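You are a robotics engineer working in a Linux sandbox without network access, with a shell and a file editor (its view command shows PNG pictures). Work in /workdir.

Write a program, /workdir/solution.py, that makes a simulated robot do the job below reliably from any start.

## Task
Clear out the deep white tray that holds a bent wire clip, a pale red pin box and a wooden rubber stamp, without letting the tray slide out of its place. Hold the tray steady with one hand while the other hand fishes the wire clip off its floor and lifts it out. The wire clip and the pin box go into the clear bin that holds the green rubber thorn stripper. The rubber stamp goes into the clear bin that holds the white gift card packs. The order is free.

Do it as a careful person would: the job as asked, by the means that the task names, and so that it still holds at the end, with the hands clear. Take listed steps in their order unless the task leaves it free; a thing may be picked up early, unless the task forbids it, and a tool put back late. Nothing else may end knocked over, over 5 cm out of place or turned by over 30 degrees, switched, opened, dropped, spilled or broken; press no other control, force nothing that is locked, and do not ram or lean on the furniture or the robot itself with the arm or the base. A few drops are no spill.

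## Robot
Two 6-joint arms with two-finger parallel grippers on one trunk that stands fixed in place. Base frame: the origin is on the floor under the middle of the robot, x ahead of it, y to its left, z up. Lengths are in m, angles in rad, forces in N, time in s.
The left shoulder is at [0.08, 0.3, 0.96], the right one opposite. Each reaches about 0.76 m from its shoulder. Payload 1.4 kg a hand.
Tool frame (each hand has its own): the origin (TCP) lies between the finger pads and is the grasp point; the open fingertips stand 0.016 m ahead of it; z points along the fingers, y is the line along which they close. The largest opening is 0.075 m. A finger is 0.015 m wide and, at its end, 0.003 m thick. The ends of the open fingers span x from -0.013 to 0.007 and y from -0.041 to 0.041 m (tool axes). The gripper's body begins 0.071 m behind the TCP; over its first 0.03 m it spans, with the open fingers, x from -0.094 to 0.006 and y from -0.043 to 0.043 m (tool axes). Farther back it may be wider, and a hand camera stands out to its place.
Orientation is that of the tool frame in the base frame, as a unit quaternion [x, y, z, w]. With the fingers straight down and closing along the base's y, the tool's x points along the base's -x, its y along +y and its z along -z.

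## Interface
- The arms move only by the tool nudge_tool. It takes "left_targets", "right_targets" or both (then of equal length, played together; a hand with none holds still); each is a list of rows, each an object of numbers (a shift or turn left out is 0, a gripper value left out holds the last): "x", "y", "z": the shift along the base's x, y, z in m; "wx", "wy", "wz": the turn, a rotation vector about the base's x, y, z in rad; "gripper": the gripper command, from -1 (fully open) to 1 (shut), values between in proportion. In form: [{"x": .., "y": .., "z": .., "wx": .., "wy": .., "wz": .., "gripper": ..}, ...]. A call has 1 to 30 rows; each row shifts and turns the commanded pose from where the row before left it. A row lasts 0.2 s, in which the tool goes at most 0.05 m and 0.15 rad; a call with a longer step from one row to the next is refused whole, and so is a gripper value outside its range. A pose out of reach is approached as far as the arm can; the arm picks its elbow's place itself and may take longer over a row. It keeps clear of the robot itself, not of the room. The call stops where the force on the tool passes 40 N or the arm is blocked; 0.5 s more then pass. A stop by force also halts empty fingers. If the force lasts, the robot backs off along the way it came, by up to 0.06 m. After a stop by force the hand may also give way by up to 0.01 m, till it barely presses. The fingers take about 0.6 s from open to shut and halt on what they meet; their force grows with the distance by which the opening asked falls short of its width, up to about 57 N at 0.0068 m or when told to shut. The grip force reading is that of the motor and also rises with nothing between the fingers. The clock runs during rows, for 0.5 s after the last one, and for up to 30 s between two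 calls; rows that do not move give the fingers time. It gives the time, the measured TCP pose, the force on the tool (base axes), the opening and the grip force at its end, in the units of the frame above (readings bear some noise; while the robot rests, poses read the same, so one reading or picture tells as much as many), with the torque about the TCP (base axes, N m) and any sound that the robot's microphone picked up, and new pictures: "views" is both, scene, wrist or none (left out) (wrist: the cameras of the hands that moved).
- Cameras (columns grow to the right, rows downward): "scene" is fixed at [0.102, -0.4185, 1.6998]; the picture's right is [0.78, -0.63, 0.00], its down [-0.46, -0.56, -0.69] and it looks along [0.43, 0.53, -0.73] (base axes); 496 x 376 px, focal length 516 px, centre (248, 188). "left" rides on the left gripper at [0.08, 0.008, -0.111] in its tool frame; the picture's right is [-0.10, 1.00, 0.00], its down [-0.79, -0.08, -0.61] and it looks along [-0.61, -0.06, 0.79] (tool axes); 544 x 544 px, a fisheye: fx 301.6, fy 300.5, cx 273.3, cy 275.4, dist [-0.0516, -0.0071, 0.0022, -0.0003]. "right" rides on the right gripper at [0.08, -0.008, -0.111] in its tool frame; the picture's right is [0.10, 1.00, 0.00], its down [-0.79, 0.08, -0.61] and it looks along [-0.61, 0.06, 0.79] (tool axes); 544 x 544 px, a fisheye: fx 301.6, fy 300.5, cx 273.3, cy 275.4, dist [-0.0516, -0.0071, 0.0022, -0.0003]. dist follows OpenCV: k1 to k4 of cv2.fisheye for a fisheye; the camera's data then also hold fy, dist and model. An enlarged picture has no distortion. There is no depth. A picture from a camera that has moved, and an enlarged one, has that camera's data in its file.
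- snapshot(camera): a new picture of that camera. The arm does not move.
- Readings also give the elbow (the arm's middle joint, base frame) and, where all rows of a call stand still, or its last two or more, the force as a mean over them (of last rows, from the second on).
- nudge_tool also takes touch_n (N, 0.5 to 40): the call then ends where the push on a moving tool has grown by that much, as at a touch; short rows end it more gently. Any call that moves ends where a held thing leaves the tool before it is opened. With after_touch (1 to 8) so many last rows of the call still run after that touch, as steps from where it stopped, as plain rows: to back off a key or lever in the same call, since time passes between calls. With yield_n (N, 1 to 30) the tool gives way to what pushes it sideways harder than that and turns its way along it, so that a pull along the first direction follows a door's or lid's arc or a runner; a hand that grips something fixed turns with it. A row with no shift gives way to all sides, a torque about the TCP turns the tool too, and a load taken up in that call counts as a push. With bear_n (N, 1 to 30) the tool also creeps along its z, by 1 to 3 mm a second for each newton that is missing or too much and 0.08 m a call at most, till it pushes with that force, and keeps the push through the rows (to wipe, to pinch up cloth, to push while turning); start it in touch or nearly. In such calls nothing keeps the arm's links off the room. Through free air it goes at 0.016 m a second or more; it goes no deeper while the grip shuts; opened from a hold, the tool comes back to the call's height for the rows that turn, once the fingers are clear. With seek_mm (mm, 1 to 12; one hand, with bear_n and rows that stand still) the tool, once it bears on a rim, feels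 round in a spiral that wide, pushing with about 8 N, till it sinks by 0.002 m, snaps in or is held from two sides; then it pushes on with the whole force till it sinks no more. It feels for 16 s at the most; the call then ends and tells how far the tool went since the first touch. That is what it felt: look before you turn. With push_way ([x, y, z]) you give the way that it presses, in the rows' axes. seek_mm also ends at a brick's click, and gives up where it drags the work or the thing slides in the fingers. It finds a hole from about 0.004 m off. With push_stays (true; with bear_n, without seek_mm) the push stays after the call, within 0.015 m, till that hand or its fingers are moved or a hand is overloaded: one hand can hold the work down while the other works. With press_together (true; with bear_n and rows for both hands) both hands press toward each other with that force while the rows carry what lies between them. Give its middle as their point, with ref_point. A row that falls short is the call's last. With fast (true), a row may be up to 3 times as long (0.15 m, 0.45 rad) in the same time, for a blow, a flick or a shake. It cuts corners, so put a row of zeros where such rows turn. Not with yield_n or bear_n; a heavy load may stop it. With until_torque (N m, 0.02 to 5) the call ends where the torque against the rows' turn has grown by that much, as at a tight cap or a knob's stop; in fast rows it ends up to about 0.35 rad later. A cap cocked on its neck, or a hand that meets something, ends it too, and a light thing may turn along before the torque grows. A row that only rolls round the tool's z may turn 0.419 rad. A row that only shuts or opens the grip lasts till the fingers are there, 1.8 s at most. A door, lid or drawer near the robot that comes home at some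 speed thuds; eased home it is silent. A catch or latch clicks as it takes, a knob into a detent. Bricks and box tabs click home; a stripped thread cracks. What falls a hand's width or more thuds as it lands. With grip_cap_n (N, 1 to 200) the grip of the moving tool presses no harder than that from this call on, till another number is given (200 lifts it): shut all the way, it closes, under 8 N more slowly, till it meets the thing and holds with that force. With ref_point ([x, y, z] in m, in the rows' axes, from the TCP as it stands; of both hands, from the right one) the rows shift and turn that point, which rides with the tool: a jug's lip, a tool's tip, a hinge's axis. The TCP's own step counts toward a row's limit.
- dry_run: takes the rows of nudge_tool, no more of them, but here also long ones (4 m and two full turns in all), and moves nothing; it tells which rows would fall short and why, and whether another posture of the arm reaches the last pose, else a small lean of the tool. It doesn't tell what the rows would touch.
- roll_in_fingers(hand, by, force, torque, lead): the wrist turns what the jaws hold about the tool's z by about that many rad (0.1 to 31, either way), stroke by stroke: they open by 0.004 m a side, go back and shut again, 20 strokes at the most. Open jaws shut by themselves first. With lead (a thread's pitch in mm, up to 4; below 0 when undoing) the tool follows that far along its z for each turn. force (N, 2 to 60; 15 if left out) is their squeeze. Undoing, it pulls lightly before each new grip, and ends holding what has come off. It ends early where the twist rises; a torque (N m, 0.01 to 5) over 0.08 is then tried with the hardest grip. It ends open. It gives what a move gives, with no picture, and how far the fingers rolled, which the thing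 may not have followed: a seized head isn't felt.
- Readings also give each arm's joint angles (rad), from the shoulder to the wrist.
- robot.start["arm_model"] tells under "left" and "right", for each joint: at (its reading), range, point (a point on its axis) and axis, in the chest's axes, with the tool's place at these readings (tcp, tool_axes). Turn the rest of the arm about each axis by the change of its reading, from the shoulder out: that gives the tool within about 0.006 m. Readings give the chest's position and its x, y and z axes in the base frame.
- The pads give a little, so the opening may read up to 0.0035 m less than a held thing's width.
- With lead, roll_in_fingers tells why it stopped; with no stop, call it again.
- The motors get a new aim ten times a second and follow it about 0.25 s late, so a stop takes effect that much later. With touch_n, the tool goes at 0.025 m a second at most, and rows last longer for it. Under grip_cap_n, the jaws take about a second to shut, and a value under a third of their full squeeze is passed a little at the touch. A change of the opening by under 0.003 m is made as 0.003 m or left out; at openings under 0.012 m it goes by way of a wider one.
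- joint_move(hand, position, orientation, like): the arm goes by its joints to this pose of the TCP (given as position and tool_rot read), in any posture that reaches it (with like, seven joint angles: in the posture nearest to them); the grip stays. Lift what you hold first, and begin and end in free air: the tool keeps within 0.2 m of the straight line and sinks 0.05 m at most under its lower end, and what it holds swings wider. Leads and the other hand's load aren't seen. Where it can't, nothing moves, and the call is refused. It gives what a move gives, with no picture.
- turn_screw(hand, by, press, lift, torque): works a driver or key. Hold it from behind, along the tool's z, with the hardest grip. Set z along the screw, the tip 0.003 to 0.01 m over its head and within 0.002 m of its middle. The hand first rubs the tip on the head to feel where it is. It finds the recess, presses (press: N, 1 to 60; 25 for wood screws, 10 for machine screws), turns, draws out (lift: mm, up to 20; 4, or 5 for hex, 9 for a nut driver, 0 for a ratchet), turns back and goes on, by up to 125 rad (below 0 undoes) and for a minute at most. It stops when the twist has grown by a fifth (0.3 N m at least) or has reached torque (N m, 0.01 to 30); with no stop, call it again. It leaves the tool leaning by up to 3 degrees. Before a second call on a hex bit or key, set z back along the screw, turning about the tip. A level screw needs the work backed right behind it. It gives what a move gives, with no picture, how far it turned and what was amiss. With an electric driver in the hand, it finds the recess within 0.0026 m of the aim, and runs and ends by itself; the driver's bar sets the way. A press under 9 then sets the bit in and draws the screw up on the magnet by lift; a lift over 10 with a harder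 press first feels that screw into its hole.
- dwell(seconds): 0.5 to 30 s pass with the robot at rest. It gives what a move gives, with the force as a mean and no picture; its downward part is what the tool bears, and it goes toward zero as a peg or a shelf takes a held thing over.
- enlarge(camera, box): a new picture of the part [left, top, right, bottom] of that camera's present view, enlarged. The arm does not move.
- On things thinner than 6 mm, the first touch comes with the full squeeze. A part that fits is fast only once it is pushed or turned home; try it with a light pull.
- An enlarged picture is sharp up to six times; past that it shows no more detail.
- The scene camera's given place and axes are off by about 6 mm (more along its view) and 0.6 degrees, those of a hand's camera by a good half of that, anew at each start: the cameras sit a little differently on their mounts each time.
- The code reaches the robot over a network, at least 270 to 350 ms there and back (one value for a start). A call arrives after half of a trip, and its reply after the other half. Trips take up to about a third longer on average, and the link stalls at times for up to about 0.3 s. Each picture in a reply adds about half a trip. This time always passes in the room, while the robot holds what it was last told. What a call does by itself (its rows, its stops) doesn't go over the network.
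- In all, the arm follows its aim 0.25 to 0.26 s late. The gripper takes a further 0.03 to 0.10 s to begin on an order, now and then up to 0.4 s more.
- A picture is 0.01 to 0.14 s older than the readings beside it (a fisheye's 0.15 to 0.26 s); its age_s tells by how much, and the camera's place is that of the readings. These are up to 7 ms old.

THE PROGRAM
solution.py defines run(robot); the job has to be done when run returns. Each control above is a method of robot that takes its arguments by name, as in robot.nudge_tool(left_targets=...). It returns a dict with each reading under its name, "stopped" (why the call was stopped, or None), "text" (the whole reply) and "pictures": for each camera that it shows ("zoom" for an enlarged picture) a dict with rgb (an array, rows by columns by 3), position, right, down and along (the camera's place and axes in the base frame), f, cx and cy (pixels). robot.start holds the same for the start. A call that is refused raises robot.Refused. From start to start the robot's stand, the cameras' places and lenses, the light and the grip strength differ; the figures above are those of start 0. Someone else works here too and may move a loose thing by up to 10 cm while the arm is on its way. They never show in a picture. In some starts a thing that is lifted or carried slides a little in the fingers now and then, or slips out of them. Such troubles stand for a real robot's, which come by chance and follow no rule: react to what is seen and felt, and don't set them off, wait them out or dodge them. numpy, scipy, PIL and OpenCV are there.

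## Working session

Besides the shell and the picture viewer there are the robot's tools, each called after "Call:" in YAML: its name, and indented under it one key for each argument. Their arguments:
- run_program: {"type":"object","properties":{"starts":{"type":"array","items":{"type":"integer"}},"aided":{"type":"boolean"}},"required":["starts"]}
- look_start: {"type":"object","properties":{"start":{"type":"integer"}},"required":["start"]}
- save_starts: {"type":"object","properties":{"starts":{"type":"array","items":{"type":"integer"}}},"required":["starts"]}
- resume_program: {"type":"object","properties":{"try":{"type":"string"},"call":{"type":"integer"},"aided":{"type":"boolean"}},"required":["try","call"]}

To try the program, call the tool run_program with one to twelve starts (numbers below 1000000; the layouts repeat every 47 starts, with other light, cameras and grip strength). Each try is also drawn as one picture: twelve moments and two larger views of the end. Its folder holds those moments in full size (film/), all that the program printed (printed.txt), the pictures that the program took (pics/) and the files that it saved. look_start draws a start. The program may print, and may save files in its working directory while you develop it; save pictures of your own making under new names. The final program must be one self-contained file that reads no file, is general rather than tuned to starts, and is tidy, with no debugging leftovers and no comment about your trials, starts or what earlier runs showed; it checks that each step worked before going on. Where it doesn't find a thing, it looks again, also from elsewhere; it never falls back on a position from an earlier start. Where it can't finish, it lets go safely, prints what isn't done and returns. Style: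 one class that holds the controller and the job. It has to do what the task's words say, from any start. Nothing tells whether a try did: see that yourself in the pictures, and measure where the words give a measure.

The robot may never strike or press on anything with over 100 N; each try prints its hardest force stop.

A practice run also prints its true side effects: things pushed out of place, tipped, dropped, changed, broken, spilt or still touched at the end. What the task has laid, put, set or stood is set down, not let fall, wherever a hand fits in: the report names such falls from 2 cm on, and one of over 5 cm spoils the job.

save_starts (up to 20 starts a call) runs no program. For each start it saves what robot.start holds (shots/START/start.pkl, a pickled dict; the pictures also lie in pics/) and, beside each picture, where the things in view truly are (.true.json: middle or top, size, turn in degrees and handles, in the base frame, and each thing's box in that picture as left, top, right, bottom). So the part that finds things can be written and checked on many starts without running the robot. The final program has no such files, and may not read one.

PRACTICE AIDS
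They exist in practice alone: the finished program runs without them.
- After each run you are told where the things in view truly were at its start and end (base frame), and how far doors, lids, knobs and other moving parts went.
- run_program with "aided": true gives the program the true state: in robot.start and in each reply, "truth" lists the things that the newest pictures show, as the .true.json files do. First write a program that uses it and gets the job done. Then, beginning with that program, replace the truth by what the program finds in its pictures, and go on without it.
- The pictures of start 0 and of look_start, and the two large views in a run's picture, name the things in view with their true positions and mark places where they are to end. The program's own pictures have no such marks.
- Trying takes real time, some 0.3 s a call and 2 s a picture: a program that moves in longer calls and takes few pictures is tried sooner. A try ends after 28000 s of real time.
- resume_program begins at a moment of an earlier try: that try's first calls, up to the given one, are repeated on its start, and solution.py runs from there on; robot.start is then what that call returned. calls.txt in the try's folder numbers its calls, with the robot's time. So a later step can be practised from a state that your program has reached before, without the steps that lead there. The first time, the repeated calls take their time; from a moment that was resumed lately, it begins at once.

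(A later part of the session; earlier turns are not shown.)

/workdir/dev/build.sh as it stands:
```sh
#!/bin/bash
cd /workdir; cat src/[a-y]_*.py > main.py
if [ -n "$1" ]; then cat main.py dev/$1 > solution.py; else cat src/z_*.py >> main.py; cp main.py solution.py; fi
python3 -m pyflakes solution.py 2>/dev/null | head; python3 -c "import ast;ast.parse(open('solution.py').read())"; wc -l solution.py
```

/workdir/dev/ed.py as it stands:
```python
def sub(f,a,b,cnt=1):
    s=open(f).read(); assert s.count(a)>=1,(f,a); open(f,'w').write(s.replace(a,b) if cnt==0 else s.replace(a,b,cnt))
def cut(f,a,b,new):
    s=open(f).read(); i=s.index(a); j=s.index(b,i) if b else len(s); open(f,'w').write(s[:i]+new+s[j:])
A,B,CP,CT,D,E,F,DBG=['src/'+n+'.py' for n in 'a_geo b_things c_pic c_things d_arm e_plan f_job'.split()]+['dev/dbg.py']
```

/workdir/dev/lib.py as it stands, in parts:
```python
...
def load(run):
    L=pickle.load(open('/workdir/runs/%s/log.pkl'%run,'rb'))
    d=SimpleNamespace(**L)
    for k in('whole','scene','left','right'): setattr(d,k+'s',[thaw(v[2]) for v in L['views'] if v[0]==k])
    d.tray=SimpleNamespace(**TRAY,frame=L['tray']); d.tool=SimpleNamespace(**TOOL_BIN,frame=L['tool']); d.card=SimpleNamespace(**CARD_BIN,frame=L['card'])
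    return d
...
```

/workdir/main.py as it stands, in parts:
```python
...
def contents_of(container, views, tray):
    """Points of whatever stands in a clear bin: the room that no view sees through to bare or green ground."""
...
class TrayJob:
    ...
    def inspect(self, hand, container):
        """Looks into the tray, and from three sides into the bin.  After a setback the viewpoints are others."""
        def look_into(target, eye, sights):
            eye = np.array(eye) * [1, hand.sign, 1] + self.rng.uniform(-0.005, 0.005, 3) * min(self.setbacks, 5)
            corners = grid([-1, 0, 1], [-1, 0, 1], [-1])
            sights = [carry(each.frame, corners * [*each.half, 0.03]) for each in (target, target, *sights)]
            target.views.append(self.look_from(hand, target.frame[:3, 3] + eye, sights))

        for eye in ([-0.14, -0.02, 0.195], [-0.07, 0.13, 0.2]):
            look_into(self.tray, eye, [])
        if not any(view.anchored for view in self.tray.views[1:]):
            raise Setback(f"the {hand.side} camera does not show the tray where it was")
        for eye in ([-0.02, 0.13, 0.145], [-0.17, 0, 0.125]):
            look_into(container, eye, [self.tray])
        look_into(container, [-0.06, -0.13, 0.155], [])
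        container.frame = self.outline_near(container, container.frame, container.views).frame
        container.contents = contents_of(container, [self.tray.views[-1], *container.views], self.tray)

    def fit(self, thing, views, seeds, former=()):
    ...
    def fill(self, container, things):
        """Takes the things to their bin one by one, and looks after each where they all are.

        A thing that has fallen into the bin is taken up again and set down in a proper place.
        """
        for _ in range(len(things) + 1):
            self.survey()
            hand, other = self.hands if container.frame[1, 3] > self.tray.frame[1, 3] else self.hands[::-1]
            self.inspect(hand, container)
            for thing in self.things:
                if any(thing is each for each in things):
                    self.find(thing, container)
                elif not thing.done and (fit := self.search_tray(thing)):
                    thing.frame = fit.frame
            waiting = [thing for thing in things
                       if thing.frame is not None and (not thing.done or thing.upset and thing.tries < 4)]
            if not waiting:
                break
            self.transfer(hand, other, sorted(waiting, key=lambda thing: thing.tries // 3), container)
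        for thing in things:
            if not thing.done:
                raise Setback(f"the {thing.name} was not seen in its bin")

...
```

```bash
cd /workdir; for s in 9 10; do echo == $s; grep -n -B22 -A6 "held thing left" runs/019_start$s/log.txt | grep -v "look\|outline\|SETBACK" | cut -c1-200 | head -36; done
```

```text
== 9
353-   fit pin box [94, 98, 99, 100] n 23760 [ 32 229 924] yaw -176 lean 0 gap 0 m [-12 -16 -13 -13] 3.9s err [ 30. 243.   0.] y0 t0
354-transfer left right pin box bin with the thorn stripper t600 call 244
355-   grips 27 [  3 -15 930] h1 t35 o75 w40 c14 | 27 [  6 -15 930] h1 t48 o72 w40 c14 | 25 [  3 -15 932] h1 t44 o63 w40 c9 |
356-   place 25 [-27 -24 925] h-16 t34 perch 0 sink 0 lean 2 cl 7 6
357-approach left pin box  t600 call 244
359-   fit pin box [101, 102] n 5280 [  5 -15 924] yaw 1 lean 0 gap 0 m [ 52 105] 0.7s err [ 3. -1.  0.] y0 t0
360-   fit pin box [101, 102, 93, 96, 97] n 1 [  4 -15 924] yaw 1 lean 0 gap 0 m [ 52 105 107  29 106] 1.0s err [ 2. -1.  0.] y0 t0
361-  settle [  3 -15 998] calls 1 True lack [ 0.1  0.5 -2.8] lead [  0.5   0.7 -10.4] [4.0, -3.0, 3.3]
363-   fit pin box [103, 104] n 5160 [  5 -15 924] yaw 1 lean 0 gap 0 m [45 82] 0.8s err [ 3. -1.  0.] y0 t0
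364-   fit pin box [103, 104, 101, 102, 93, 96, 97] n 1 [  5 -15 924] yaw 1 lean 0 gap 0 m [ 45  82  52 105 107  29 105] 1.4s err [ 3. -1.  0.] y0 t0
365-   grips 27 [  5 -15 929] h1 t35 o68 w40 c14 |
366-pick left pin box  t626 call 250
367-  grip 68 -> 68.6 0.0 moved [-0.  -0.  -2.2]
368-  settle [  5 -15 997] calls 0 True lack [3.9 2.7 0. ] lead [ 0.4  0.7 -7.1] [2.3, -1.5, 1.7]
369-  settle [  5 -15 969] calls 1 True lack [0.  0.3 6. ] lead [ 0.5  1.1 -1.2] [12.0, -7.5, 3.5]
370-  settle [  5 -15 951] calls 1 True lack [ 0.9 -0.2  1. ] lead [ 1.3  0.8 -0.1] [6.2, -3.9, 0.8]
371-  settle [  5 -15 939] calls 1 True lack [-0.8  0.7 -3.1] lead [ 0.5  1.5 -3.3] [5.9, -3.6, 2.3]
372-  settle [  5 -15 929] calls 1 True lack [ 0.8 -0.7  2.7] lead [ 1.3  0.8 -0.5] [10.7, -6.3, 1.6]
373-  grip 0 -> 39.3 14.1 moved [ 0.8 -0.3 -0.2]
374-   TRUTH box [542.  55. 924.] -> [554.  46. 924.] 3.0 0
375:   TEXT ['stopped in row 8 (left hand): the held thing left the tool; the commanded pose is now the measured one']
379-fill bin with the thorn stripper wire clip t644 call 257
380-survey t644 call 257
381-  grip 0 -> 12.9 0.1 moved [ 0.   1.5 -3.5]
382-set_down left tray t645 call 258
383-   place 32 [-13  37 924] h-80 t35 perch 0 sink 0 lean 0 cl 904 10
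384-  tray sc 49 [560.5  68.9] 0.3
== 10
296-find pin box bin with the thorn stripper t483 call 204
297-   fit pin box [74, 77, 78] n 33274 [  1 -15 924] yaw -1 lean 0 gap 0 m [108  18 105] 1.7s err [1. 0. 0.] y0 t0
298-transfer left right pin box bin with the thorn stripper t483 call 204
299-   grips 27 [  3 -15 930] h-1 t48 o70 w41 c14 | 26 [  2 -15 928] h-1 t46 o74 w41 c14 | 25 [ -5 -15 935] h-2 t44 o75 w41 c14 |
300-   place 17 [-24 -23 931] h-15 t46 perch 6 sink 6 lean 2 cl -0 9
301-approach left pin box  t483 call 204
303-   fit pin box [82, 83] n 5280 [ -1 -16 924] yaw 179 lean 0 gap 0 m [ 53 107] 0.8s err [-1. -1.  0.] y0 t0
304-   fit pin box [82, 83, 74, 77, 78] n 1 [  2 -15 924] yaw -1 lean 0 gap 0 m [ 55 108 108  19 105] 1.1s err [2. 0. 0.] y0 t0
305-  settle [  3 -15 998] calls 1 True lack [ 0.5  1.3 -6.3] lead [-1.   0.5 -9.7] [1.6, -4.7, 3.7]
307-   fit pin box [84, 85] n 5280 [  5 -15 924] yaw -1 lean 0 gap 0 m [32 97] 0.8s err [ 5. -0.  0.] y0 t0
308-   fit pin box [84, 85, 82, 83, 74, 77, 78] n 1 [  1 -15 924] yaw -0 lean 0 gap 0 m [ 32  97  55 109 108  18 106] 1.5s err [ 1. -0.  0.] y0 t0
309-   grips 27 [  2 -15 931] h-1 t48 o67 w41 c13 |
310-pick left pin box  t501 call 210
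311-  grip 67 -> 67.0 0.0 moved [-0.1 -0.2 -4. ]
312-  settle [   2  -15 1001] calls 0 True lack [0.9 3.5 0. ] lead [-0.9  0.8 -5.7] [-2.4, 2.4, -0.6]
313-  settle [  2 -15 971] calls 1 True lack [ 0.5  0.1 13. ] lead [-0.3  0.9  7.3] [4.6, -4.6, 1.3]
314-  settle [  2 -15 941] calls 1 True lack [-1.4 -1.3 -0.6] lead [-1.7 -0.4  6.7] [9.7, -10.3, 1.5]
315-  settle [  2 -15 931] calls 1 True lack [ 0.2  0.3 -2.3] lead [-1.5 -0.2  4.3] [7.8, -8.7, 2.1]
316-  grip 0 -> 39.5 12.2 moved [-0.4  0.1 -1.3]
317-   TRUTH box [538. -44. 924.] -> [545. -48. 924.] 4.0 0
318:   TEXT ['stopped in row 7 (left hand): the held thing left the tool; the commanded pose is now the measured one']
322-fill bin with the thorn stripper wire clip t517 call 216
323-survey t517 call 216
324-  grip 0 -> 0.0 29.0 moved [-0.2  1.1  0.2]
326-  tray sc 115 [546.8 -21.4] -0.4
```

```bash
cd /workdir; grep -n -A34 "DROP rubber" runs/019_start7/log.txt | grep -v "outline\|SETBACK" | cut -c1-200; cat dev/w2.py | head -20
```

```text
47:DROP rubber stamp [  31 -125 1076] path 0.17
48-   TRUTH stamp [ 572. -152. 1053.] -> [ 724. -129.  962.] -75.0 65
49-  grip 34 -> 34.2 0.0 moved [1.1 0.7 2.6]
50-   TRUTH stamp [ 724. -129.  962.] -> [ 779. -146.  939.] -37.0 0
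51-  grip 0 -> 0.8 0.0 moved [ 0.9 -0.3  0.5]
55-fill bin with the gift cards rubber stamp t94 call 38
56-survey t94 call 38
57-  grip 0 -> 0.8 0.1 moved [ 0.7 -1.   0.3]
59-  tray sc 120 [553.  -22.4] -0.2
62-inspect right bin with the gift cards t98 call 43
63-  look 17 right call 45 sc 97 [3.2 1.8 3.7] [ 0.4 -1.   0. ]
64-  look 18 right call 47 sc 96 [0.2 1.6 0.9] [ 0.1 -0.1  0.1]
65-  look 19 right call 49 sc 92 [ 0.  -0.1  0.3] [ 0.1 -0.1  0.1]
66-  look 20 right call 51 sc 109 [-0.2 -1.3 -0.2] [ 0.   0.1 -0.2]
67-  look 21 right call 53 sc 26 [-0.1 -1.1 -0.7] [-0.   0.1 -0.1]
69-find rubber stamp bin with the gift cards t126 call 53
70-   fit rubber stamp [14, 17, 18] n 38818 [ 16 -19 931] yaw 179 lean 0 gap 0 m [ 0 -1 -2] 1.8s err [-231.   98.   -3.] y-37 t0
71-   fit rubber stamp [16, 19, 20, 21] n 22680 [  -1 -249  930] yaw 102 lean 0 gap 0 m [ -2  -5  -7 -74] 4.2s err [-240. -133.    4.] y-37 t0
72-   fit rubber stamp [16, 19, 20, 21, 14, 17, 18] n 268138 [-11 -21 931] yaw -10 lean 0 gap 0 m [  0 -16  -9   0  -2  -4  -1] 29.1s err [-243.   95.   -3.] y-37 t0
73-   fit wire clip [14, 17, 18] n 16642 [  0  62 910] yaw -1 lean 0 gap -1 m [70 77 65] 0.9s err [0. 2. 1.] y90 t3
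74-   fit pin box [14, 17, 18] n 33274 [  2 -14 924] yaw -1 lean 0 gap 0 m [ 66  77 107] 1.6s err [2. 1. 0.] y0 t0
76-fill bin with the gift cards rubber stamp t126 call 53
77-survey t126 call 53
79-  tray sc 120 [553.1 -22.3] -0.2
exec(open('/workdir/dev/lib.py').read())
L=pickle.load(open('runs/%s/log.pkl'%sys.argv[1],'rb'))
for a in sys.argv[2:]:
  lo,hi=map(int,a.split('-'))
  for e in L['log']:
    if lo<=e['n']<=hi:
        h=e['h'];print(e['n'],h[0],'rows',len(e['aims']),'aim',e['A'][:3,3]*1e3,'lag',step_between(e['A'],e['T'])[:3]*1e3,np.degrees(step_between(e['A'],e['T'])[3:]),'daim',np.degrees(e['aims'][-1]-e['a0']),'qlag',np.degrees(e['q']-e['aims'][-1]),'t%.1f'%e['r']['time_s'],e['op'] or '')
```

```bash
cd /workdir; grep -n -A60 "DROP pin" runs/019_start6/log.txt | grep -v "outline\|SETBACK\|look" | cut -c1-200 | head -30; echo;  grep -n -A60 "DROP wire" runs/019_start9/log.txt | grep -v "outline\|SETBACK\|look" | cut -c1-200 | head -34
```

```text
319:DROP pin box [   5  190 1029] path 0.32
320-   TRUTH clip [553. 251. 917.] -> [560. 248. 917.] 17.0 7
321-   TRUTH box [ 536.  256. 1024.] -> [516. 278. 928.] 45.0 90
322-  grip 47 -> 47.4 0.1 moved [-0.2 -0.1 -0.4]
323-  grip 0 -> 0.0 0.1 moved [-0.   0.5  5.3]
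327-fill bin with the thorn stripper wire clip t560 call 234
328-survey t560 call 234
329-  grip 0 -> 0.0 0.1 moved [-0.2  0.  -0.6]
331-  tray sc 110 [549.   64.1] 1.0
334-inspect left bin with the thorn stripper t565 call 239
341-find wire clip bin with the thorn stripper t593 call 249
342-   fit wire clip [84, 87, 88] n 16632 [ -55 -114  914] yaw 19 lean 0 gap -0 m [26  3  3] 0.9s err [ -69. -285.    0.] y17 t7
343-   fit wire clip [85, 89, 90, 91] n 11890 [ 31 187 912] yaw -76 lean 1 gap 0 m [54 47 16 51] 2.2s err [ 5.  9. -2.] y17 t7
344-find pin box bin with the thorn stripper t593 call 249
345-   fit pin box [84, 87, 88] n 33274 [ -82 -157  924] yaw 50 lean 0 gap 0 m [-6 -3 -1] 1.6s err [ -63. -364.   -4.] y45 t90
346-   fit pin box [85, 89, 90, 91] n 23760 [-15 210 925] yaw 43 lean 1 gap 0 m [65 87 79 85] 3.9s err [ 4.  3. -3.] y45 t90
347-   fit pin box [85, 89, 90, 91] n 30000 [-15 210 925] yaw 43 lean 1 gap -0 m [65 85 80 86] 4.1s err [ 4.  3. -3.] y45 t90
348-transfer left right pin box bin with the thorn stripper t593 call 249
349-   grips
350-draw_out left right pin box t593 call 249
354-END t611 [np.True_, np.True_, np.True_]

200:DROP wire clip [  28  239 1027] path 0.18
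201-   TRUTH clip [ 552.  309. 1009.] -> [554. 307. 918.] -4.0 2
202-   TEXT ['heard: thud']
203-  grip 10 -> 10.5 0.1 moved [-0.1  1.4 -0.5]
204-  grip 0 -> 0.0 20.3 moved [ 0. -1. -0.]
208-fill bin with the thorn stripper wire clip t365 call 151
209-survey t365 call 151
210-  grip 0 -> 0.0 20.3 moved [-0.   0.2 -0. ]
212-  tray sc 110 [558.4  69.2] 0.2
215-inspect left bin with the thorn stripper t370 call 157
222-find wire clip bin with the thorn stripper t398 call 167
223-   fit wire clip [57, 60, 61] n 16642 [-66  -9 914] yaw -82 lean 0 gap -0 m [13 10 20] 0.9s err [ -73. -259.   -1.] y-4 t2
224-   fit wire clip [57, 60, 61] n 30000 [-78 -19 929] yaw -111 lean 84 gap -0 m [30 46 21] 1.0s err [ -92. -256.   11.] y-4 t2
225-   fit wire clip [58, 62, 63, 64] n 11880 [ 20 244 916] yaw -94 lean 2 gap 3 m [80 74 69 47] 2.1s err [-0. -2.  1.] y-4 t2
226-   fit wire clip [58, 62, 63, 64] n 30000 [ 20 244 916] yaw -94 lean 2 gap 3 m [80 74 70 46] 2.9s err [-0. -2.  0.] y-4 t2
227-find pin box bin with the thorn stripper t398 call 167
228-   fit pin box [57, 60, 61] n 33274 [  1 -16 924] yaw 0 lean 0 gap 0 m [106   4 107] 1.6s err [ 2. -1.  0.] y0 t0
229-transfer left right wire clip bin with the thorn stripper t398 call 167
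230-   grips 27 [  1 -16 929] h0 t34 o75 w40 c14 | 27 [  2 -16 930] h1 t41 o72 w40 c14 |
231-   place 23 [-33 -22 925] h-12 t33 perch 0 sink 0 lean 1 cl 5 8
232-   grips 7 [  0 248 923] h11 t22 o31 w19 c4 |
233-   place 35 [ -5 -16 912] h13 t21 perch -0 sink 0 lean 2 cl 906 12
234-approach left wire clip  t398 call 167
236-   fit wire clip [65, 66] n 12696 [ 22 247 911] yaw -94 lean 0 gap -0 m [82 27] 0.6s err [ 2.  1. -3.] y-4 t2
237-   fit wire clip [65, 66, 58, 62, 63, 64] n 1 [ 20 245 916] yaw -94 lean 3 gap 3 m [39 71 79 74 68 54] 0.9s err [-0. -2.  0.] y-4 t2
238-  settle [  0 248 998] calls 1 True lack [-0.2  1.3  0.5] lead [ 0.7  2.3 -5.5] [2.9, 0.3, 2.0]
240-   fit wire clip [67, 68] n 12696 [ 19 247 916] yaw -91 lean 4 gap 2 m [79 31] 0.6s err [-0.  2. -0.] y-4 t2
241-   fit wire clip [67, 68, 65, 66, 58, 62, 63, 64] n 1 [ 20 245 916] yaw -94 lean 2 gap 4 m [38 49 42 70 78 74 65 56] 1.1s err [-0. -2.  1.] y-4 t2
242-   grips
246-fill bin with the thorn stripper wire clip t421 call 173
247-survey t421 call 173
249-  tray sc 109 [558.1  69.3] 0.1
252-inspect left bin with the thorn stripper t429 call 178
259-find wire clip bin with the thorn stripper t456 call 188
```

```bash
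cd /workdir; cat > /tmp/e2.py <<'E'
exec(open('dev/ed.py').read())
sub(F,"""        container.contents = contents_of(container, [self.tray.views[-1], *container.views], self.tray)
""","")
sub(F,"""            self.inspect(hand, container)
""","""            self.inspect(hand, container)
            if not any(thing.upset for thing in things):
                container.contents = contents_of(container, [self.tray.views[-1], *container.views], self.tray)
""")
E
python3 /tmp/e2.py; dev/build.sh drop.py
```

```text
1451 solution.py
```

Call:
run_program:
  starts: [6,9,11,12]
  aided: true

```text
start 6: the program ran to its end; ended at 607 s after 243 calls; force stops 0; side effects: rubber stamp was dropped, not set down; pin box was dropped, not set down; rubber stamp was let fall 10 cm into its place; pin box was let fall 9 cm into its place; picture: runs/020_start6/film.png
truly, at the start (base frame, m): rubber stamp middle [0.54, -0.005, 0.943], turned 0.0 degrees; card bin middle [0.56, -0.135, 0.934], turned 90.0 degrees; ribbon tray middle [0.54, 0.07, 0.936], turned 90.0 degrees; bent wire clip middle [0.547, 0.125, 0.913], turned 90.0 degrees; tool bin middle [0.56, 0.285, 0.934], turned 90.0 degrees; pin box middle [0.54, 0.055, 0.924], turned 0.0 degrees; gold ring middle [0.529, -0.179, 0.912], turned -150.0 degrees; lace roll middle [0.488, 0.325, 0.921], turned 89.0 degrees; gold ring middle [0.528, -0.165, 0.915], turned -90.0 degrees; gold ring middle [0.527, -0.156, 0.909], turned 150.0 degrees; gold ring middle [0.529, -0.156, 0.912], turned -130.0 degrees; ring tub middle [0.54, -0.167, 0.926], turned 90.0 degrees; gold ring middle [0.552, -0.17, 0.915], turned -110.0 degrees; key bunch middle [0.603, -0.251, 0.908], turned 0.0 degrees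; gold ring middle [0.551, -0.156, 0.912], turned -170.0 degrees; gift card pack middle [0.54, -0.128, 0.942], turned 90.0 degrees
truly, at the end (base frame, m): rubber stamp middle [0.605, -0.125, 0.943], turned 73.0 degrees; card bin middle [0.56, -0.135, 0.934], turned 90.0 degrees; ribbon tray middle [0.534, 0.069, 0.936], turned 91.0 degrees; bent wire clip middle [0.525, 0.292, 0.918], turned 67.0 degrees; tool bin middle [0.56, 0.285, 0.934], turned 90.0 degrees; pin box middle [0.522, 0.245, 0.929], turned 5.0 degrees; lace roll middle [0.488, 0.325, 0.921], turned 89.0 degrees; gold ring middle [0.529, -0.179, 0.912], turned -150.0 degrees; gold ring middle [0.527, -0.179, 0.909], turned 130.0 degrees; thorn stripper middle [0.548, 0.286, 0.906], turned 90.0 degrees; gold ring middle [0.528, -0.166, 0.915], turned -90.0 degrees; ring tub middle [0.54, -0.167, 0.926], turned 90.0 degrees; gold ring middle [0.529, -0.157, 0.912], turned -130.0 degrees; gold ring middle [0.527, -0.157, 0.909], turned 150.0 degrees; gold ring middle [0.551, -0.179, 0.912], turned 170.0 degrees; gold ring middle [0.552, -0.17, 0.915], turned -110.0 degrees
truly, parts that move: door key turns from -150 (shut) to 150 (open) degrees: 0 at the start, 0 to 0 on the way, 0 at the end
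Setback: dropped on purpose.
Setback: dropped on purpose.
Setback: dropped on purpose.
Setback: there is no room to grip the pin box.
Done: the rubber stamp into the bin with the gift cards.
Done: the wire clip into the bin with the thorn stripper.
Done: the pin box into the bin with the thorn stripper.

start 9: the program ran to its end; ended at 815 s after 324 calls; force stops 0; side effects: rubber stamp was dropped, not set down; wire clip was dropped, not set down; rubber stamp was let fall 11 cm into its place; bent wire clip was let fall 10 cm into its place; picture: runs/020_start9/film.png
truly, at the start (base frame, m): rubber stamp middle [0.54, -0.005, 0.943], turned 0.0 degrees; card bin middle [0.56, -0.135, 0.934], turned 90.0 degrees; ribbon tray middle [0.54, 0.07, 0.936], turned 90.0 degrees; bent wire clip middle [0.547, 0.125, 0.913], turned 90.0 degrees; tool bin middle [0.56, 0.285, 0.934], turned 90.0 degrees; pin box middle [0.54, 0.055, 0.924], turned 0.0 degrees; gold ring middle [0.527, -0.179, 0.909], turned 130.0 degrees; lace roll middle [0.488, 0.325, 0.921], turned 89.0 degrees; gold ring middle [0.528, -0.165, 0.915], turned -90.0 degrees; gold ring middle [0.527, -0.156, 0.909], turned 150.0 degrees; gold ring middle [0.529, -0.156, 0.912], turned -130.0 degrees; ring tub middle [0.54, -0.167, 0.926], turned 90.0 degrees; gold ring middle [0.552, -0.17, 0.915], turned -110.0 degrees; key bunch middle [0.603, -0.251, 0.908], turned 0.0 degrees; gold ring middle [0.551, -0.156, 0.912], turned -170.0 degrees; gift card pack middle [0.54, -0.128, 0.942], turned 90.0 degrees
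truly, at the end (base frame, m): rubber stamp middle [0.62, -0.141, 0.943], turned -73.0 degrees; card bin middle [0.56, -0.135, 0.934], turned 90.0 degrees; ribbon tray middle [0.54, 0.069, 0.936], turned 90.0 degrees; bent wire clip middle [0.532, 0.286, 0.918], turned 54.0 degrees; tool bin middle [0.56, 0.285, 0.934], turned 90.0 degrees; pin box middle [0.532, 0.257, 0.93], turned -1.0 degrees; lace roll middle [0.488, 0.325, 0.921], turned 89.0 degrees; thorn stripper middle [0.549, 0.286, 0.906], turned 88.0 degrees; ring tub middle [0.54, -0.167, 0.926], turned 90.0 degrees; gift card pack middle [0.54, -0.128, 0.942], turned 90.0 degrees; stub wire bundle middle [0.584, 0.343, 0.909], turned 90.0 degrees; gift card pack middle [0.54, -0.111, 0.947], turned 90.0 degrees; key bunch middle [0.603, -0.251, 0.908], turned 0.0 degrees; wire paddle middle [0.612, 0.285, 0.912], turned 89.0 degrees; chalkboard tag middle [0.628, 0.276, 0.916], turned 89.0 degrees; door key middle [0.64, -0.316, 0.901], turned to 0.0 degrees (shut -150.0, open 150.0)
truly, parts that move: split ring turns from -110 (shut) to 110 (open) degrees: -0.4 at the start, -0.4 to -0.4 on the way, -0.4 at the end; door key turns from -150 (shut) to 150 (open) degrees: 0 at the start, 0 to 0 on the way, 0 at the end; door key turns from -150 (shut) to 150 (open) degrees: 0 at the start, 0 to 0 on the way, -0 at the end
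Setback: the right arm stopped: stopped in row 5 (right hand): the held thing left the tool; the commanded pose is now the measured one.
Setback: the right arm stopped: stopped in row 5 (right hand): the held thing left the tool; the commanded pose is now the measured one.
Setback: the right arm stopped: stopped in row 4 (right hand): the held thing left the tool; the commanded pose is now the measured one.
Setback: dropped on purpose.
Setback: dropped on purpose.
Setback: dropped on purpose.
Done: the rubber stamp into the bin with the gift cards.
Done: the wire clip into the bin with the thorn stripper.
Done: the pin box into the bin with the thorn stripper.

start 11: the program ran to its end; ended at 690 s after 276 calls; force stops 0; side effects: none; picture: runs/020_start11/film.png
truly, at the start (base frame, m): rubber stamp middle [0.54, -0.055, 0.943], turned 0.0 degrees; card bin middle [0.56, -0.185, 0.934], turned 90.0 degrees; ribbon tray middle [0.54, 0.02, 0.936], turned 90.0 degrees; bent wire clip middle [0.547, 0.075, 0.913], turned 90.0 degrees; tool bin middle [0.56, 0.235, 0.934], turned 90.0 degrees; pin box middle [0.54, 0.005, 0.924], turned 0.0 degrees; lace roll middle [0.488, 0.275, 0.921], turned 89.0 degrees; gold ring middle [0.528, -0.215, 0.915], turned -90.0 degrees; ring tub middle [0.54, -0.217, 0.926], turned 90.0 degrees; thorn stripper middle [0.549, 0.236, 0.906], turned 89.0 degrees; gift card pack middle [0.54, -0.178, 0.942], turned 90.0 degrees; gift card pack middle [0.54, -0.161, 0.947], turned 90.0 degrees; stub wire bundle middle [0.584, 0.293, 0.909], turned 90.0 degrees; key bunch middle [0.603, -0.301, 0.908], turned 0.0 degrees; wire paddle middle [0.612, 0.235, 0.912], turned 89.0 degrees; chalkboard tag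 middle [0.628, 0.226, 0.916], turned 89.0 degrees
truly, at the end (base frame, m): rubber stamp middle [0.608, -0.176, 0.943], turned 61.0 degrees; card bin middle [0.56, -0.185, 0.934], turned 90.0 degrees; ribbon tray middle [0.538, 0.02, 0.936], turned 90.0 degrees; bent wire clip middle [0.551, 0.241, 0.917], turned 10.0 degrees; tool bin middle [0.56, 0.235, 0.934], turned 90.0 degrees; pin box middle [0.529, 0.211, 0.928], turned -15.0 degrees; lace roll middle [0.488, 0.275, 0.921], turned 89.0 degrees; gold ring middle [0.528, -0.216, 0.915], turned -90.0 degrees; ring tub middle [0.54, -0.217, 0.926], turned 90.0 degrees; gold ring middle [0.529, -0.206, 0.912], turned -130.0 degrees; gold ring middle [0.527, -0.207, 0.909], turned 150.0 degrees; gift card pack middle [0.54, -0.178, 0.942], turned 90.0 degrees; gift card pack middle [0.54, -0.161, 0.947], turned 90.0 degrees; gold ring middle [0.552, -0.22, 0.915], turned -110.0 degrees; thorn stripper middle [0.547, 0.242, 0.906], turned 71.0 degrees; key bunch middle [0.603, -0.301, 0.908], turned 0.0 degrees
truly, parts that move: door key turns from -150 (shut) to 150 (open) degrees: 0 at the start, 0 to 0 on the way, 0 at the end; split ring turns from -110 (shut) to 110 (open) degrees: -0.4 at the start, -0.4 to -0.4 on the way, -0.4 at the end; door key turns from -150 (shut) to 150 (open) degrees: 0 at the start, 0 to 0 on the way, 0 at the end
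Setback: dropped on purpose.
Setback: dropped on purpose.
Setback: dropped on purpose.
Done: the rubber stamp into the bin with the gift cards.
Done: the wire clip into the bin with the thorn stripper.
Done: the pin box into the bin with the thorn stripper.

start 12: the program ran to its end; ended at 661 s after 255 calls; force stops 0; side effects: rubber stamp was dropped, not set down; wire clip was dropped, not set down; rubber stamp was let fall 11 cm into its place; bent wire clip was let fall 8 cm into its place; picture: runs/020_start12/film.png
truly, at the start (base frame, m): rubber stamp middle [0.54, -0.005, 0.943], turned 0.0 degrees; card bin middle [0.56, -0.135, 0.934], turned 90.0 degrees; ribbon tray middle [0.54, 0.07, 0.936], turned 90.0 degrees; bent wire clip middle [0.547, 0.125, 0.913], turned 90.0 degrees; tool bin middle [0.56, 0.285, 0.934], turned 90.0 degrees; pin box middle [0.54, 0.055, 0.924], turned 0.0 degrees; gold ring middle [0.527, -0.179, 0.909], turned 130.0 degrees; gold ring middle [0.529, -0.179, 0.912], turned -150.0 degrees; lace roll middle [0.488, 0.325, 0.921], turned 89.0 degrees; gold ring middle [0.528, -0.165, 0.915], turned -90.0 degrees; gold ring middle [0.527, -0.156, 0.909], turned 150.0 degrees; gold ring middle [0.529, -0.156, 0.912], turned -130.0 degrees; gold ring middle [0.551, -0.179, 0.912], turned 170.0 degrees; ring tub middle [0.54, -0.167, 0.926], turned 90.0 degrees; gold ring middle [0.552, -0.17, 0.915], turned -110.0 degrees; key bunch middle [0.603, -0.251, 0.908], turned 0.0 degrees
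truly, at the end (base frame, m): rubber stamp middle [0.626, -0.096, 0.944], turned -45.0 degrees; card bin middle [0.56, -0.135, 0.934], turned 90.0 degrees; ribbon tray middle [0.54, 0.069, 0.936], turned 90.0 degrees; bent wire clip middle [0.556, 0.289, 0.921], turned 44.0 degrees; tool bin middle [0.561, 0.283, 0.934], turned 90.0 degrees; pin box middle [0.533, 0.262, 0.93], turned -6.0 degrees; lace roll middle [0.489, 0.324, 0.921], turned 89.0 degrees; gold ring middle [0.529, -0.179, 0.912], turned -150.0 degrees; gold ring middle [0.528, -0.166, 0.915], turned -90.0 degrees; ring tub middle [0.54, -0.167, 0.926], turned 90.0 degrees; gold ring middle [0.529, -0.156, 0.912], turned -130.0 degrees; gold ring middle [0.527, -0.157, 0.909], turned 150.0 degrees; thorn stripper middle [0.567, 0.286, 0.906], turned 146.0 degrees; gold ring middle [0.552, -0.179, 0.912], turned 170.0 degrees; gold ring middle [0.553, -0.179, 0.909], turned 90.0 degrees; gold ring middle [0.552, -0.17, 0.915], turned -110.0 degrees
Setback: dropped on purpose.
Setback: there is no room to grip the rubber stamp.
Setback: dropped on purpose.
Setback: the fingers missed the wire clip.
Setback: the fingers missed the wire clip.
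Setback: dropped on purpose.
Setback: there is no room to grip the wire clip.
Done: the rubber stamp into the bin with the gift cards.
Done: the wire clip into the bin with the thorn stripper.
Done: the pin box into the bin with the thorn stripper.
```

```bash
cd /workdir; grep -v "outline\|SETBACK\|look\|settle\|survey\|inspect\|fit wire\|fit pin" runs/020_start9/log.txt | cut -c1-180 | head -75
```

```text
fill bin with the gift cards rubber stamp t0 call 0
  tray sc 114 [558.4  69.8] 0.3
find rubber stamp bin with the gift cards t48 call 21
   fit rubber stamp [0, 3, 4] n 38808 [  1 -75 930] yaw -1 lean 0 gap 0 m [92 85 90] 2.1s err [1. 0. 0.] y0 t0
transfer right left rubber stamp bin with the gift cards t48 call 21
   grips 27 [  0 -75 963] h-7 t48 o54 w27 c11 | 27 [  1 -75 960] h-13 t52 o54 w27 c11 | 26 [  1 -75 964] h4 t43 o51 w27 c10 |
   place 26 [ 48 -16 931] h57 t49 perch 0 sink 0 lean 1 cl 8 9
   place 23 [ 49 -26 931] h35 t43 perch 0 sink 0 lean 2 cl 4 11
approach right rubber stamp  t48 call 21
   fit rubber stamp [8, 9] n 3696 [  0 -76 930] yaw 179 lean 0 gap 0 m [78 92] 0.9s err [ 0. -1.  0.] y0 t0
   fit rubber stamp [8, 9, 0, 3, 4] n 1 [  1 -75 930] yaw 0 lean 0 gap 0 m [79 91 92 85 90] 1.3s err [1. 0. 0.] y0 t0
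   fit rubber stamp [10, 11] n 3696 [ -1 -76 930] yaw 179 lean 0 gap 0 m [64 75] 0.9s err [-1. -1.  0.] y0 t0
   fit rubber stamp [10, 11, 8, 9, 0, 3, 4] n 1 [  1 -75 930] yaw -0 lean 0 gap 0 m [65 74 79 91 92 85 89] 1.8s err [ 1. -0.  0.] y0 t0
   grips 26 [ -1 -75 966] h-7 t48 o55 w27 c11 |
pick right rubber stamp  t68 call 27
  grip 55 -> 54.0 0.1 moved [0. 0. 0.]
  grip 0 -> 26.3 25.9 moved [ 0.2  0.5 -0.4]
   TEXT ['stopped in row 5 (right hand): the held thing left the tool; the commanded pose is now the measured one']
fill bin with the gift cards rubber stamp t81 call 32
  grip 0 -> 0.0 3.4 moved [-0.1 -0.1 -0.4]
  tray sc 114 [558.5  69.6] 0.3
find rubber stamp bin with the gift cards t116 call 48
   fit rubber stamp [12, 15, 16] n 38818 [  2 -74 930] yaw -174 lean 0 gap 0 m [94 87 92] 1.9s err [ 0. -0.  0.] y5 t0
   fit rubber stamp [12, 15, 16] n 30000 [  2 -74 930] yaw -174 lean 0 gap 0 m [94 86 92] 1.7s err [ 0. -0.  0.] y5 t0
   fit rubber stamp [14, 17, 18, 19] n 22680 [   5 -234  919] yaw 101 lean 0 gap 0 m [-64 -18   3 -64] 4.2s err [  13. -163.  -24.] y5 t0
transfer right left rubber stamp bin with the gift cards t116 call 48
   grips 27 [  1 -74 961] h-11 t53 o54 w27 c11 | 27 [  3 -75 961] h-11 t50 o55 w27 c11 | 27 [  1 -74 965] h-4 t47 o55 w27 c11 |
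   place 30 [ 53 -14 931] h60 t54 perch 0 sink 0 lean 2 cl 10 9
   place 24 [ 49 -28 931] h39 t44 perch 0 sink 0 lean 2 cl 3 9
approach right rubber stamp  t116 call 48
   fit rubber stamp [20, 21] n 3696 [  3 -75 930] yaw 7 lean 0 gap 0 m [82 92] 0.9s err [ 1. -1.  0.] y5 t0
   fit rubber stamp [20, 21, 12, 15, 16] n 1 [  2 -75 930] yaw -175 lean 0 gap 0 m [81 92 95 86 92] 1.2s err [-0. -1.  0.] y5 t0
   fit rubber stamp [22, 23] n 3696 [  3 -75 930] yaw 7 lean 0 gap 0 m [50 73] 0.8s err [ 1. -1.  0.] y5 t0
   fit rubber stamp [22, 23, 20, 21, 12, 15, 16] n 1 [  2 -75 930] yaw -175 lean 0 gap 0 m [48 72 81 92 95 86 91] 1.6s err [-0. -1.  0.] y5 t0
   grips 27 [  0 -74 965] h-8 t49 o54 w27 c11 |
pick right rubber stamp  t142 call 55
  grip 54 -> 53.0 0.1 moved [-0.1  0.3  0.4]
  grip 0 -> 26.4 26.2 moved [-0.  -0.1 -0.8]
   TRUTH stamp [541.  -3. 943.] -> [542.  -9. 943.] -3.0 0
   TEXT ['stopped in row 5 (right hand): the held thing left the tool; the commanded pose is now the measured one']
fill bin with the gift cards rubber stamp t160 call 62
  grip 0 -> 0.0 0.0 moved [0. 0. 0.]
  tray sc 114 [558.5  69.7] 0.3
find rubber stamp bin with the gift cards t192 call 77
   fit rubber stamp [24, 27, 28] n 38818 [  3 -79 930] yaw 177 lean 0 gap 0 m [93 63 90] 1.8s err [ 1. -0.  0.] y-3 t0
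   fit rubber stamp [24, 27, 28] n 30000 [  3 -79 930] yaw 176 lean 0 gap -0 m [94 63 89] 1.6s err [ 1. -0.  0.] y-3 t0
   fit rubber stamp [26, 29, 30, 31] n 22680 [  27 -245  931] yaw 168 lean 0 gap 0 m [-51 -23 -22 -53] 3.9s err [  18. -166.   -7.] y-3 t0
transfer right left rubber stamp bin with the gift cards t192 call 77
   grips 25 [  0 -79 959] h-8 t47 o49 w27 c9 | 25 [  0 -79 963] h-7 t50 o49 w27 c9 | 25 [  3 -79 966] h-3 t48 o49 w27 c10 |
   place 26 [ 49 -15 931] h61 t49 perch 0 sink 0 lean 3 cl 10 9
   place 26 [ 50 -14 930] h-14 t42 perch 0 sink 0 lean 1 cl 9 9
approach right rubber stamp  t192 call 77
   fit rubber stamp [32, 33] n 3696 [  3 -79 930] yaw 176 lean 0 gap 0 m [80 94] 0.8s err [ 1. -0.  0.] y-3 t0
   fit rubber stamp [32, 33, 24, 27, 28] n 1 [  3 -79 930] yaw 176 lean 0 gap 0 m [80 94 94 63 89] 1.1s err [ 1. -0.  0.] y-3 t0
   fit rubber stamp [34, 35] n 3696 [  2 -79 930] yaw 175 lean 0 gap 0 m [64 77] 0.9s err [ 0. -0.  0.] y-3 t0
   fit rubber stamp [34, 35, 32, 33, 24, 27, 28] n 1 [  3 -79 930] yaw 176 lean 0 gap 0 m [65 77 80 94 94 63 89] 1.6s err [ 1. -0.  0.] y-3 t0
   grips 25 [  0 -79 966] h-6 t47 o49 w27 c10 |
pick right rubber stamp  t216 call 83
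  grip 49 -> 49.0 0.2 moved [0. 0. 0.]
  grip 0 -> 26.3 26.7 moved [-0.1  0.1  0.3]
   TRUTH stamp [542.  -9. 943.] -> [542. -15. 943.] 1.0 0
   TEXT ['stopped in row 4 (right hand): the held thing left the tool; the commanded pose is now the measured one']
fill bin with the gift cards rubber stamp t230 call 89
  grip 0 -> 0.0 0.0 moved [0. 0. 0.]
  tray sc 114 [558.5  68.8] 0.4
find rubber stamp bin with the gift cards t265 call 105
   fit rubber stamp [36, 39, 40] n 38818 [  3 -84 930] yaw -179 lean 0 gap 0 m [95 74 91] 1.9s err [ 1. -0.  0.] y1 t0
   fit rubber stamp [36, 39, 40] n 30000 [  3 -84 930] yaw -178 lean 0 gap 0 m [95 73 90] 1.7s err [ 1. -0.  0.] y1 t0
   fit rubber stamp [38, 41, 42, 43] n 22680 [   6 -239  919] yaw 101 lean 0 gap 0 m [-64 -18  -1 -65] 4.2s err [  14. -158.  -24.] y1 t0
transfer right left rubber stamp bin with the gift cards t265 call 105
   grips 23 [  4 -83 974] h55 t43 o50 w27 c11 | 22 [  5 -82 973] h54 t43 o50 w27 c10 | 22 [  2 -84 962] h-10 t47 o43 w27 c6 |
   place 27 [ 50 -11 930] h-15 t44 perch 0 sink 0 lean 0 cl 9 10
   place 28 [ 50 -16 931] h58 t49 perch 0 sink 0 lean 2 cl 10 9
approach right rubber stamp  t265 call 105
   fit rubber stamp [44, 45] n 3432 [  3 -83 931] yaw 7 lean 0 gap 0 m [47 95] 0.8s err [1. 1. 1.] y1 t0
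```

```bash
cd /workdir; grep -A70 "DROP rubber" runs/020_start6/log.txt | grep -v "outline\|SETBACK\|look\|survey\|inspect\|fit wire\|fit pin"  | cut -c1-180 | head -16
```

```text
DROP rubber stamp [  59 -209 1082] path 0.25
   TRUTH stamp [ 602. -132. 1065.] -> [ 611. -125.  943.] 65.0 0
   TEXT ['heard: thud']
  grip 34 -> 34.2 0.1 moved [-0.2  1.  -0. ]
  grip 0 -> 0.0 41.7 moved [ 1.9 -0.1 -5.5]
fill bin with the gift cards rubber stamp t95 call 38
  grip 0 -> 0.0 42.0 moved [0. 0. 0.]
  tray sc 112 [554.1  63.2] -0.4
find rubber stamp bin with the gift cards t129 call 53
   fit rubber stamp [14, 17, 18] n 38818 [ 22 -21 931] yaw -176 lean 0 gap 0 m [-1 -2 -2] 1.9s err [-57. 174.  -7.] y65 t0
   fit rubber stamp [16, 19, 20, 21] n 22680 [  70 -196  930] yaw 63 lean 0 gap 0 m [ 90  92 -51  88] 4.3s err [-1. -1.  0.] y65 t0
   fit rubber stamp [16, 19, 20, 21] n 30000 [  70 -196  930] yaw 63 lean 0 gap 0 m [ 90  91 -51  87] 4.5s err [-1. -1.  0.] y65 t0
transfer right left rubber stamp bin with the gift cards t129 call 53
   grips 27 [  62 -196  959] h2 t40 o59 w27 c12 | 27 [  64 -196  961] h2 t40 o55 w27 c11 | 27 [  66 -197  964] h11 t39 o60 w27 c11 |
   place 30 [ 51  10 931] h6 t41 perch 0 sink 0 lean 1 cl 10 9
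approach right rubber stamp  t129 call 53
```

```bash
cd /workdir; grep -A110 "DROP rubber" runs/020_start6/log.txt | grep -v "outline\|SETBACK\|look\|survey\|inspect\|fit wire\|fit pin"  | cut -c1-180 | sed -n 17,52p; grep -B12 -A3 "held thing left" runs/016_start23/log.txt | grep -v "look\|settle" | cut -c1-170 | tail -14
```

```text
   fit rubber stamp [22, 23] n 12216 [  73 -196  930] yaw 60 lean 0 gap 0 m [-39  74] 0.9s err [ 2. -1.  0.] y65 t0
   fit rubber stamp [22, 23, 16, 19, 20, 21] n 1 [  71 -196  930] yaw 62 lean 0 gap 0 m [-41  75  91  92 -51  87] 1.3s err [-0. -1.  0.] y65 t0
  settle [  62 -196 1007] calls 1 True lack [-2.2 -0.  -1.9] lead [ 1.  -1.9 -7.5] [-4.0, -1.3, -0.7]
   fit rubber stamp [24, 25] n 12216 [  72 -196  930] yaw -117 lean 0 gap 0 m [-25  60] 0.9s err [ 1. -1.  0.] y65 t0
   fit rubber stamp [24, 25, 22, 23, 16, 19, 20, 21] n 1 [  71 -196  930] yaw 63 lean 0 gap 0 m [-54  64 -41  75  91  91 -51  87] 1.8s err [-0. -1.  0.] y65 t0
   grips 27 [  64 -196  961] h4 t40 o56 w27 c11 |
pick right rubber stamp  t156 call 59
  grip 56 -> 55.7 0.1 moved [0. 0. 0.]
  settle [  64 -196 1008] calls 0 True lack [-0.9  0.2  0. ] lead [ 1.  -1.9 -7.5] [-1.5, 0.3, 0.6]
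  settle [  64 -196 1001] calls 2 True lack [-0.8  0.1  2.5] lead [ 0.8 -0.9 -2.1] [-5.7, -1.9, -2.7]
  settle [  64 -196  983] calls 1 True lack [0.4 0.7 7.2] lead [ 1.2 -0.2  5.2] [8.1, 3.4, 2.3]
  settle [  64 -196  961] calls 1 True lack [ 0.3 -0.1 -0.9] lead [ 1.5 -0.4  4.2] [6.4, 2.4, 2.2]
  grip 0 -> 26.2 26.5 moved [-1.8  0.7 -0.7]
   TRUTH stamp [ 610. -125.  943.] -> [ 615. -128. 1048.] 65.0 8
   fit rubber stamp [26, 27] n 3000 [  77 -197 1036] yaw 63 lean 10 gap 100 m [84 24] 0.9s err [ 5.  1. -2.] y65 t8
  slid [-0.5  0.4 -1.1] [-0.4 -1.9  0.4] w 0.0262
set_down right bin with the gift cards   t174 call 68
   place 30 [ 49  11 931] h8 t39 perch 0 sink 0 lean 2 cl 9 9
   TRUTH stamp [ 615. -128. 1048.] -> [ 608. -122. 1048.] 70.0 7
  tray sc 75 [554.   63.3] -0.5
   fit rubber stamp [29, 30] n 3000 [  69 -192 1036] yaw 67 lean 12 gap 100 m [83 22] 0.8s err [ 5.  1. -3.] y70 t7
  slid [1.5 0.8 0.1] [ 0.7 -2.5  0. ] w 0.0262
   place 29 [ 48  12 931] h11 t37 perch 0 sink 0 lean 2 cl 9 9
   TRUTH stamp [ 608. -122. 1049.] -> [ 606. -125. 1004.] 73.0 1
   TRUTH stamp [ 606. -125. 1004.] -> [ 607. -125.  979.] 73.0 1
  settle [  59 -197 1003] calls 2 True lack [-0.2 -0.1  6.1] lead [ 3.2 -1.1 -2.5] [2.1, 0.9, 1.6]
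   TRUTH stamp [ 607. -125.  979.] -> [ 607. -125.  969.] 73.0 2
  settle [  59 -197  985] calls 1 True lack [-0.  -0.  -1.6] lead [ 3.2 -1.1 -4. ] [-8.8, -2.6, -4.2]
   TRUTH stamp [ 607. -125.  969.] -> [ 607. -125.  944.] 73.0 3
  settle [  59 -197  973] calls 1 True lack [-0.4 -0.   9.5] lead [ 2.8 -1.1  5.5] [14.4, 5.1, 4.3]
  settle [  59 -197  963] calls 0 True lack [-0.4 -0.  -0.5] lead [ 2.8 -1.1  5.5] [14.4, 5.1, 4.3]
  grip 40 -> 40.3 0.0 moved [-0.2  0.8  0. ]
  tray sc 112 [554.4  63.3] -0.4
find rubber stamp bin with the gift cards t229 call 94
   fit rubber stamp [31, 34, 35] n 38808 [ 22 -20 931] yaw -177 lean 0 gap 0 m [-1 -1 -2] 1.9s err [-51. 175.  -7.] y73 t0
   fit rubber stamp [33, 36, 37, 38] n 22690 [  63 -197  930] yaw 71 lean 0 gap 0 m [ 79  92 -60  80] 4.1s err [-2. -2.  0.] y73 t0
  grip 0 -> 39.4 15.0 moved [-0.4  0.3 -1.2]
   TRUTH box [546.  15. 924.] -> [ 548.   19. 1034.] -3.0 5
   fit pin box [67, 68] n 3000 [  12   -2 1034] yaw -3 lean 5 gap 105 m [65 64] 0.7s err [ 1.  0. -0.] y-3 t5
  slid [ 0.5  0.7 -1.6] [-0.   0.4 -1.1] w 0.0394
set_down left bin with the thorn stripper   t405 call 172
   place 27 [-21 -22 926] h-16 t41 perch 0 sink 0 lean 2 cl 7 9
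   TRUTH box [ 548.   19. 1034.] -> [555.  96. 953.] -25.0 43
   TEXT ['stopped in row 5 (left hand): the held thing left the tool; the commanded pose is now the measured one']
SETBACK in set_down the left arm stopped: stopped in row 5 (left hand): the held thing left the tool; the commanded pose is now the measured one
SETBACK in transfer the left arm stopped: stopped in row 5 (left hand): the held thing left the tool; the commanded pose is now the measured one
SETBACK in fill the left arm stopped: stopped in row 5 (left hand): the held thing left the tool; the commanded pose is now the measured one
fill bin with the thorn stripper wire clip t410 call 173
survey t410 call 173
  grip 0 -> 0.0 31.6 moved [0. 0. 0.]
```

```bash
cd /workdir; python3 - <<'E'
import pickle
for run in ('020_start12','020_start11','020_start9'):
    L=pickle.load(open('runs/%s/log.pkl'%run,'rb'));last=None;print(run)
    for e in L['log']:
        t=e['r'].get('truth') or []; t=t.get('things',[]) if isinstance(t,dict) else t
        for x in t:
            if x['name']=='thorn stripper' and (last is None or abs(x['yaw']-last)>2): print('  ',e['n'],x['centre'],x['yaw']);last=x['yaw']
E
grep -A190 "DROP wire" runs/020_start12/log.txt | grep  "^pick\|grips\|grip \|DROP\|TRUTH clip\|^transfer"  | cut -c1-150 | head -30;  grep -A190 "DROP wire" runs/020_start11/log.txt | grep  "^pick\|grips\|grip \|DROP\|^transfer"  | cut -c1-150 | head -12
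```

```text
020_start12
   4 [0.549, 0.286, 0.906] 89.0
   132 [0.555, 0.285, 0.906] 112.0
   160 [0.566, 0.286, 0.906] 146.0
020_start11
   1 [0.549, 0.236, 0.906] 89.0
   170 [0.547, 0.242, 0.906] 70.0
020_start9
   4 [0.549, 0.286, 0.906] 89.0
DROP wire clip [  29  230 1022] path 0.18
   TRUTH clip [ 551.  296. 1009.] -> [547. 288. 917.] -2.0 6
  grip 11 -> 10.7 0.2 moved [-0.3  0.5 -1.7]
  grip 0 -> 0.0 1.5 moved [-0.2 -0.   0.5]
  grip 0 -> 0.0 1.6 moved [0. 0. 0.]
transfer left right wire clip bin with the thorn stripper t300 call 120
   grips 27 [  3 -15 930] h-1 t42 o71 w40 c14 | 27 [  1 -15 926] h-0 t34 o75 w40 c14 |
   grips 15 [  4 227 922] h-3 t25 o41 w13 c11 | 15 [  5 228 923] h-6 t24 o39 w15 c11 | 11 [ 25 224 938] h32 t35 o55 w14 c11 |
   grips 14 [  4 228 922] h-6 t26 o39 w16 c11 |
pick left wire clip  t329 call 126
  grip 39 -> 40.3 0.0 moved [0. 0. 0.]
   TRUTH clip [547. 288. 917.] -> [551. 289. 918.] 23.0 4
  grip 0 -> 2.2 53.9 moved [4.5 0.7 5. ]
  grip 39 -> 38.5 0.1 moved [-0.  -1.  -0.5]
transfer left right wire clip bin with the thorn stripper t379 call 148
   grips 27 [  2 -15 929] h-0 t38 o73 w40 c14 | 27 [  1 -15 931] h-0 t39 o73 w40 c14 |
   grips 15 [  6 228 922] h19 t25 o43 w15 c11 | 13 [-11 222 922] h-7 t17 o47 w22 c11 | 11 [-18 223 922] h-29 t22 o47 w22 c8 |
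   grips 14 [  5 228 923] h16 t27 o43 w15 c11 |
pick left wire clip  t408 call 154
  grip 43 -> 42.9 0.0 moved [ 0.2  1.  -0.5]
   TRUTH clip [552. 289. 917.] -> [556. 290. 917.] 44.0 4
  grip 0 -> 2.6 28.5 moved [4.9 1.1 3.5]
  grip 43 -> 43.3 0.0 moved [-0.2 -0.3 -0.1]
transfer left right pin box bin with the thorn stripper t456 call 176
   grips 27 [  0 -15 931] h-0 t38 o69 w40 c14 | 27 [  1 -15 930] h-1 t40 o69 w40 c14 |
   grips 27 [  1 -15 929] h-0 t35 o69 w40 c14 |
pick left pin box  t477 call 182
  grip 69 -> 68.1 0.1 moved [ 0.5  0.5 -0.1]
  grip 0 -> 39.2 14.5 moved [-0.5 -1.1 -0.2]
DROP pin box [  11   33 1032] path 0.16
DROP wire clip [ 30 222 938] path 0.24
  grip 10 -> 10.2 0.0 moved [-0.1 -0.3 -1.4]
  grip 0 -> 0.0 28.4 moved [-0.1 -0.1  0. ]
  grip 0 -> 0.0 28.1 moved [0. 0. 0.]
transfer left right wire clip bin with the thorn stripper t389 call 157
   grips 27 [  3 -13 931] h1 t45 o70 w40 c14 | 26 [ -3 -13 928] h1 t38 o72 w40 c14 |
   grips 16 [ 27 225 929] h-59 t33 o29 w6 c8 | 16 [ 28 225 927] h-59 t30 o27 w6 c7 | 11 [ -5 234 922] h-4 t15 o38 w18 c8 |
   grips 16 [ 25 229 934] h-66 t35 o33 w6 c9 |
pick left wire clip  t418 call 163
  grip 33 -> 33.0 0.1 moved [ 0.2 -0.4  0.4]
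  grip 0 -> 2.4 25.0 moved [1.2 0.8 1.1]
  grip 16 -> 16.3 0.0 moved [-0.1 -0.3 -0.9]
```

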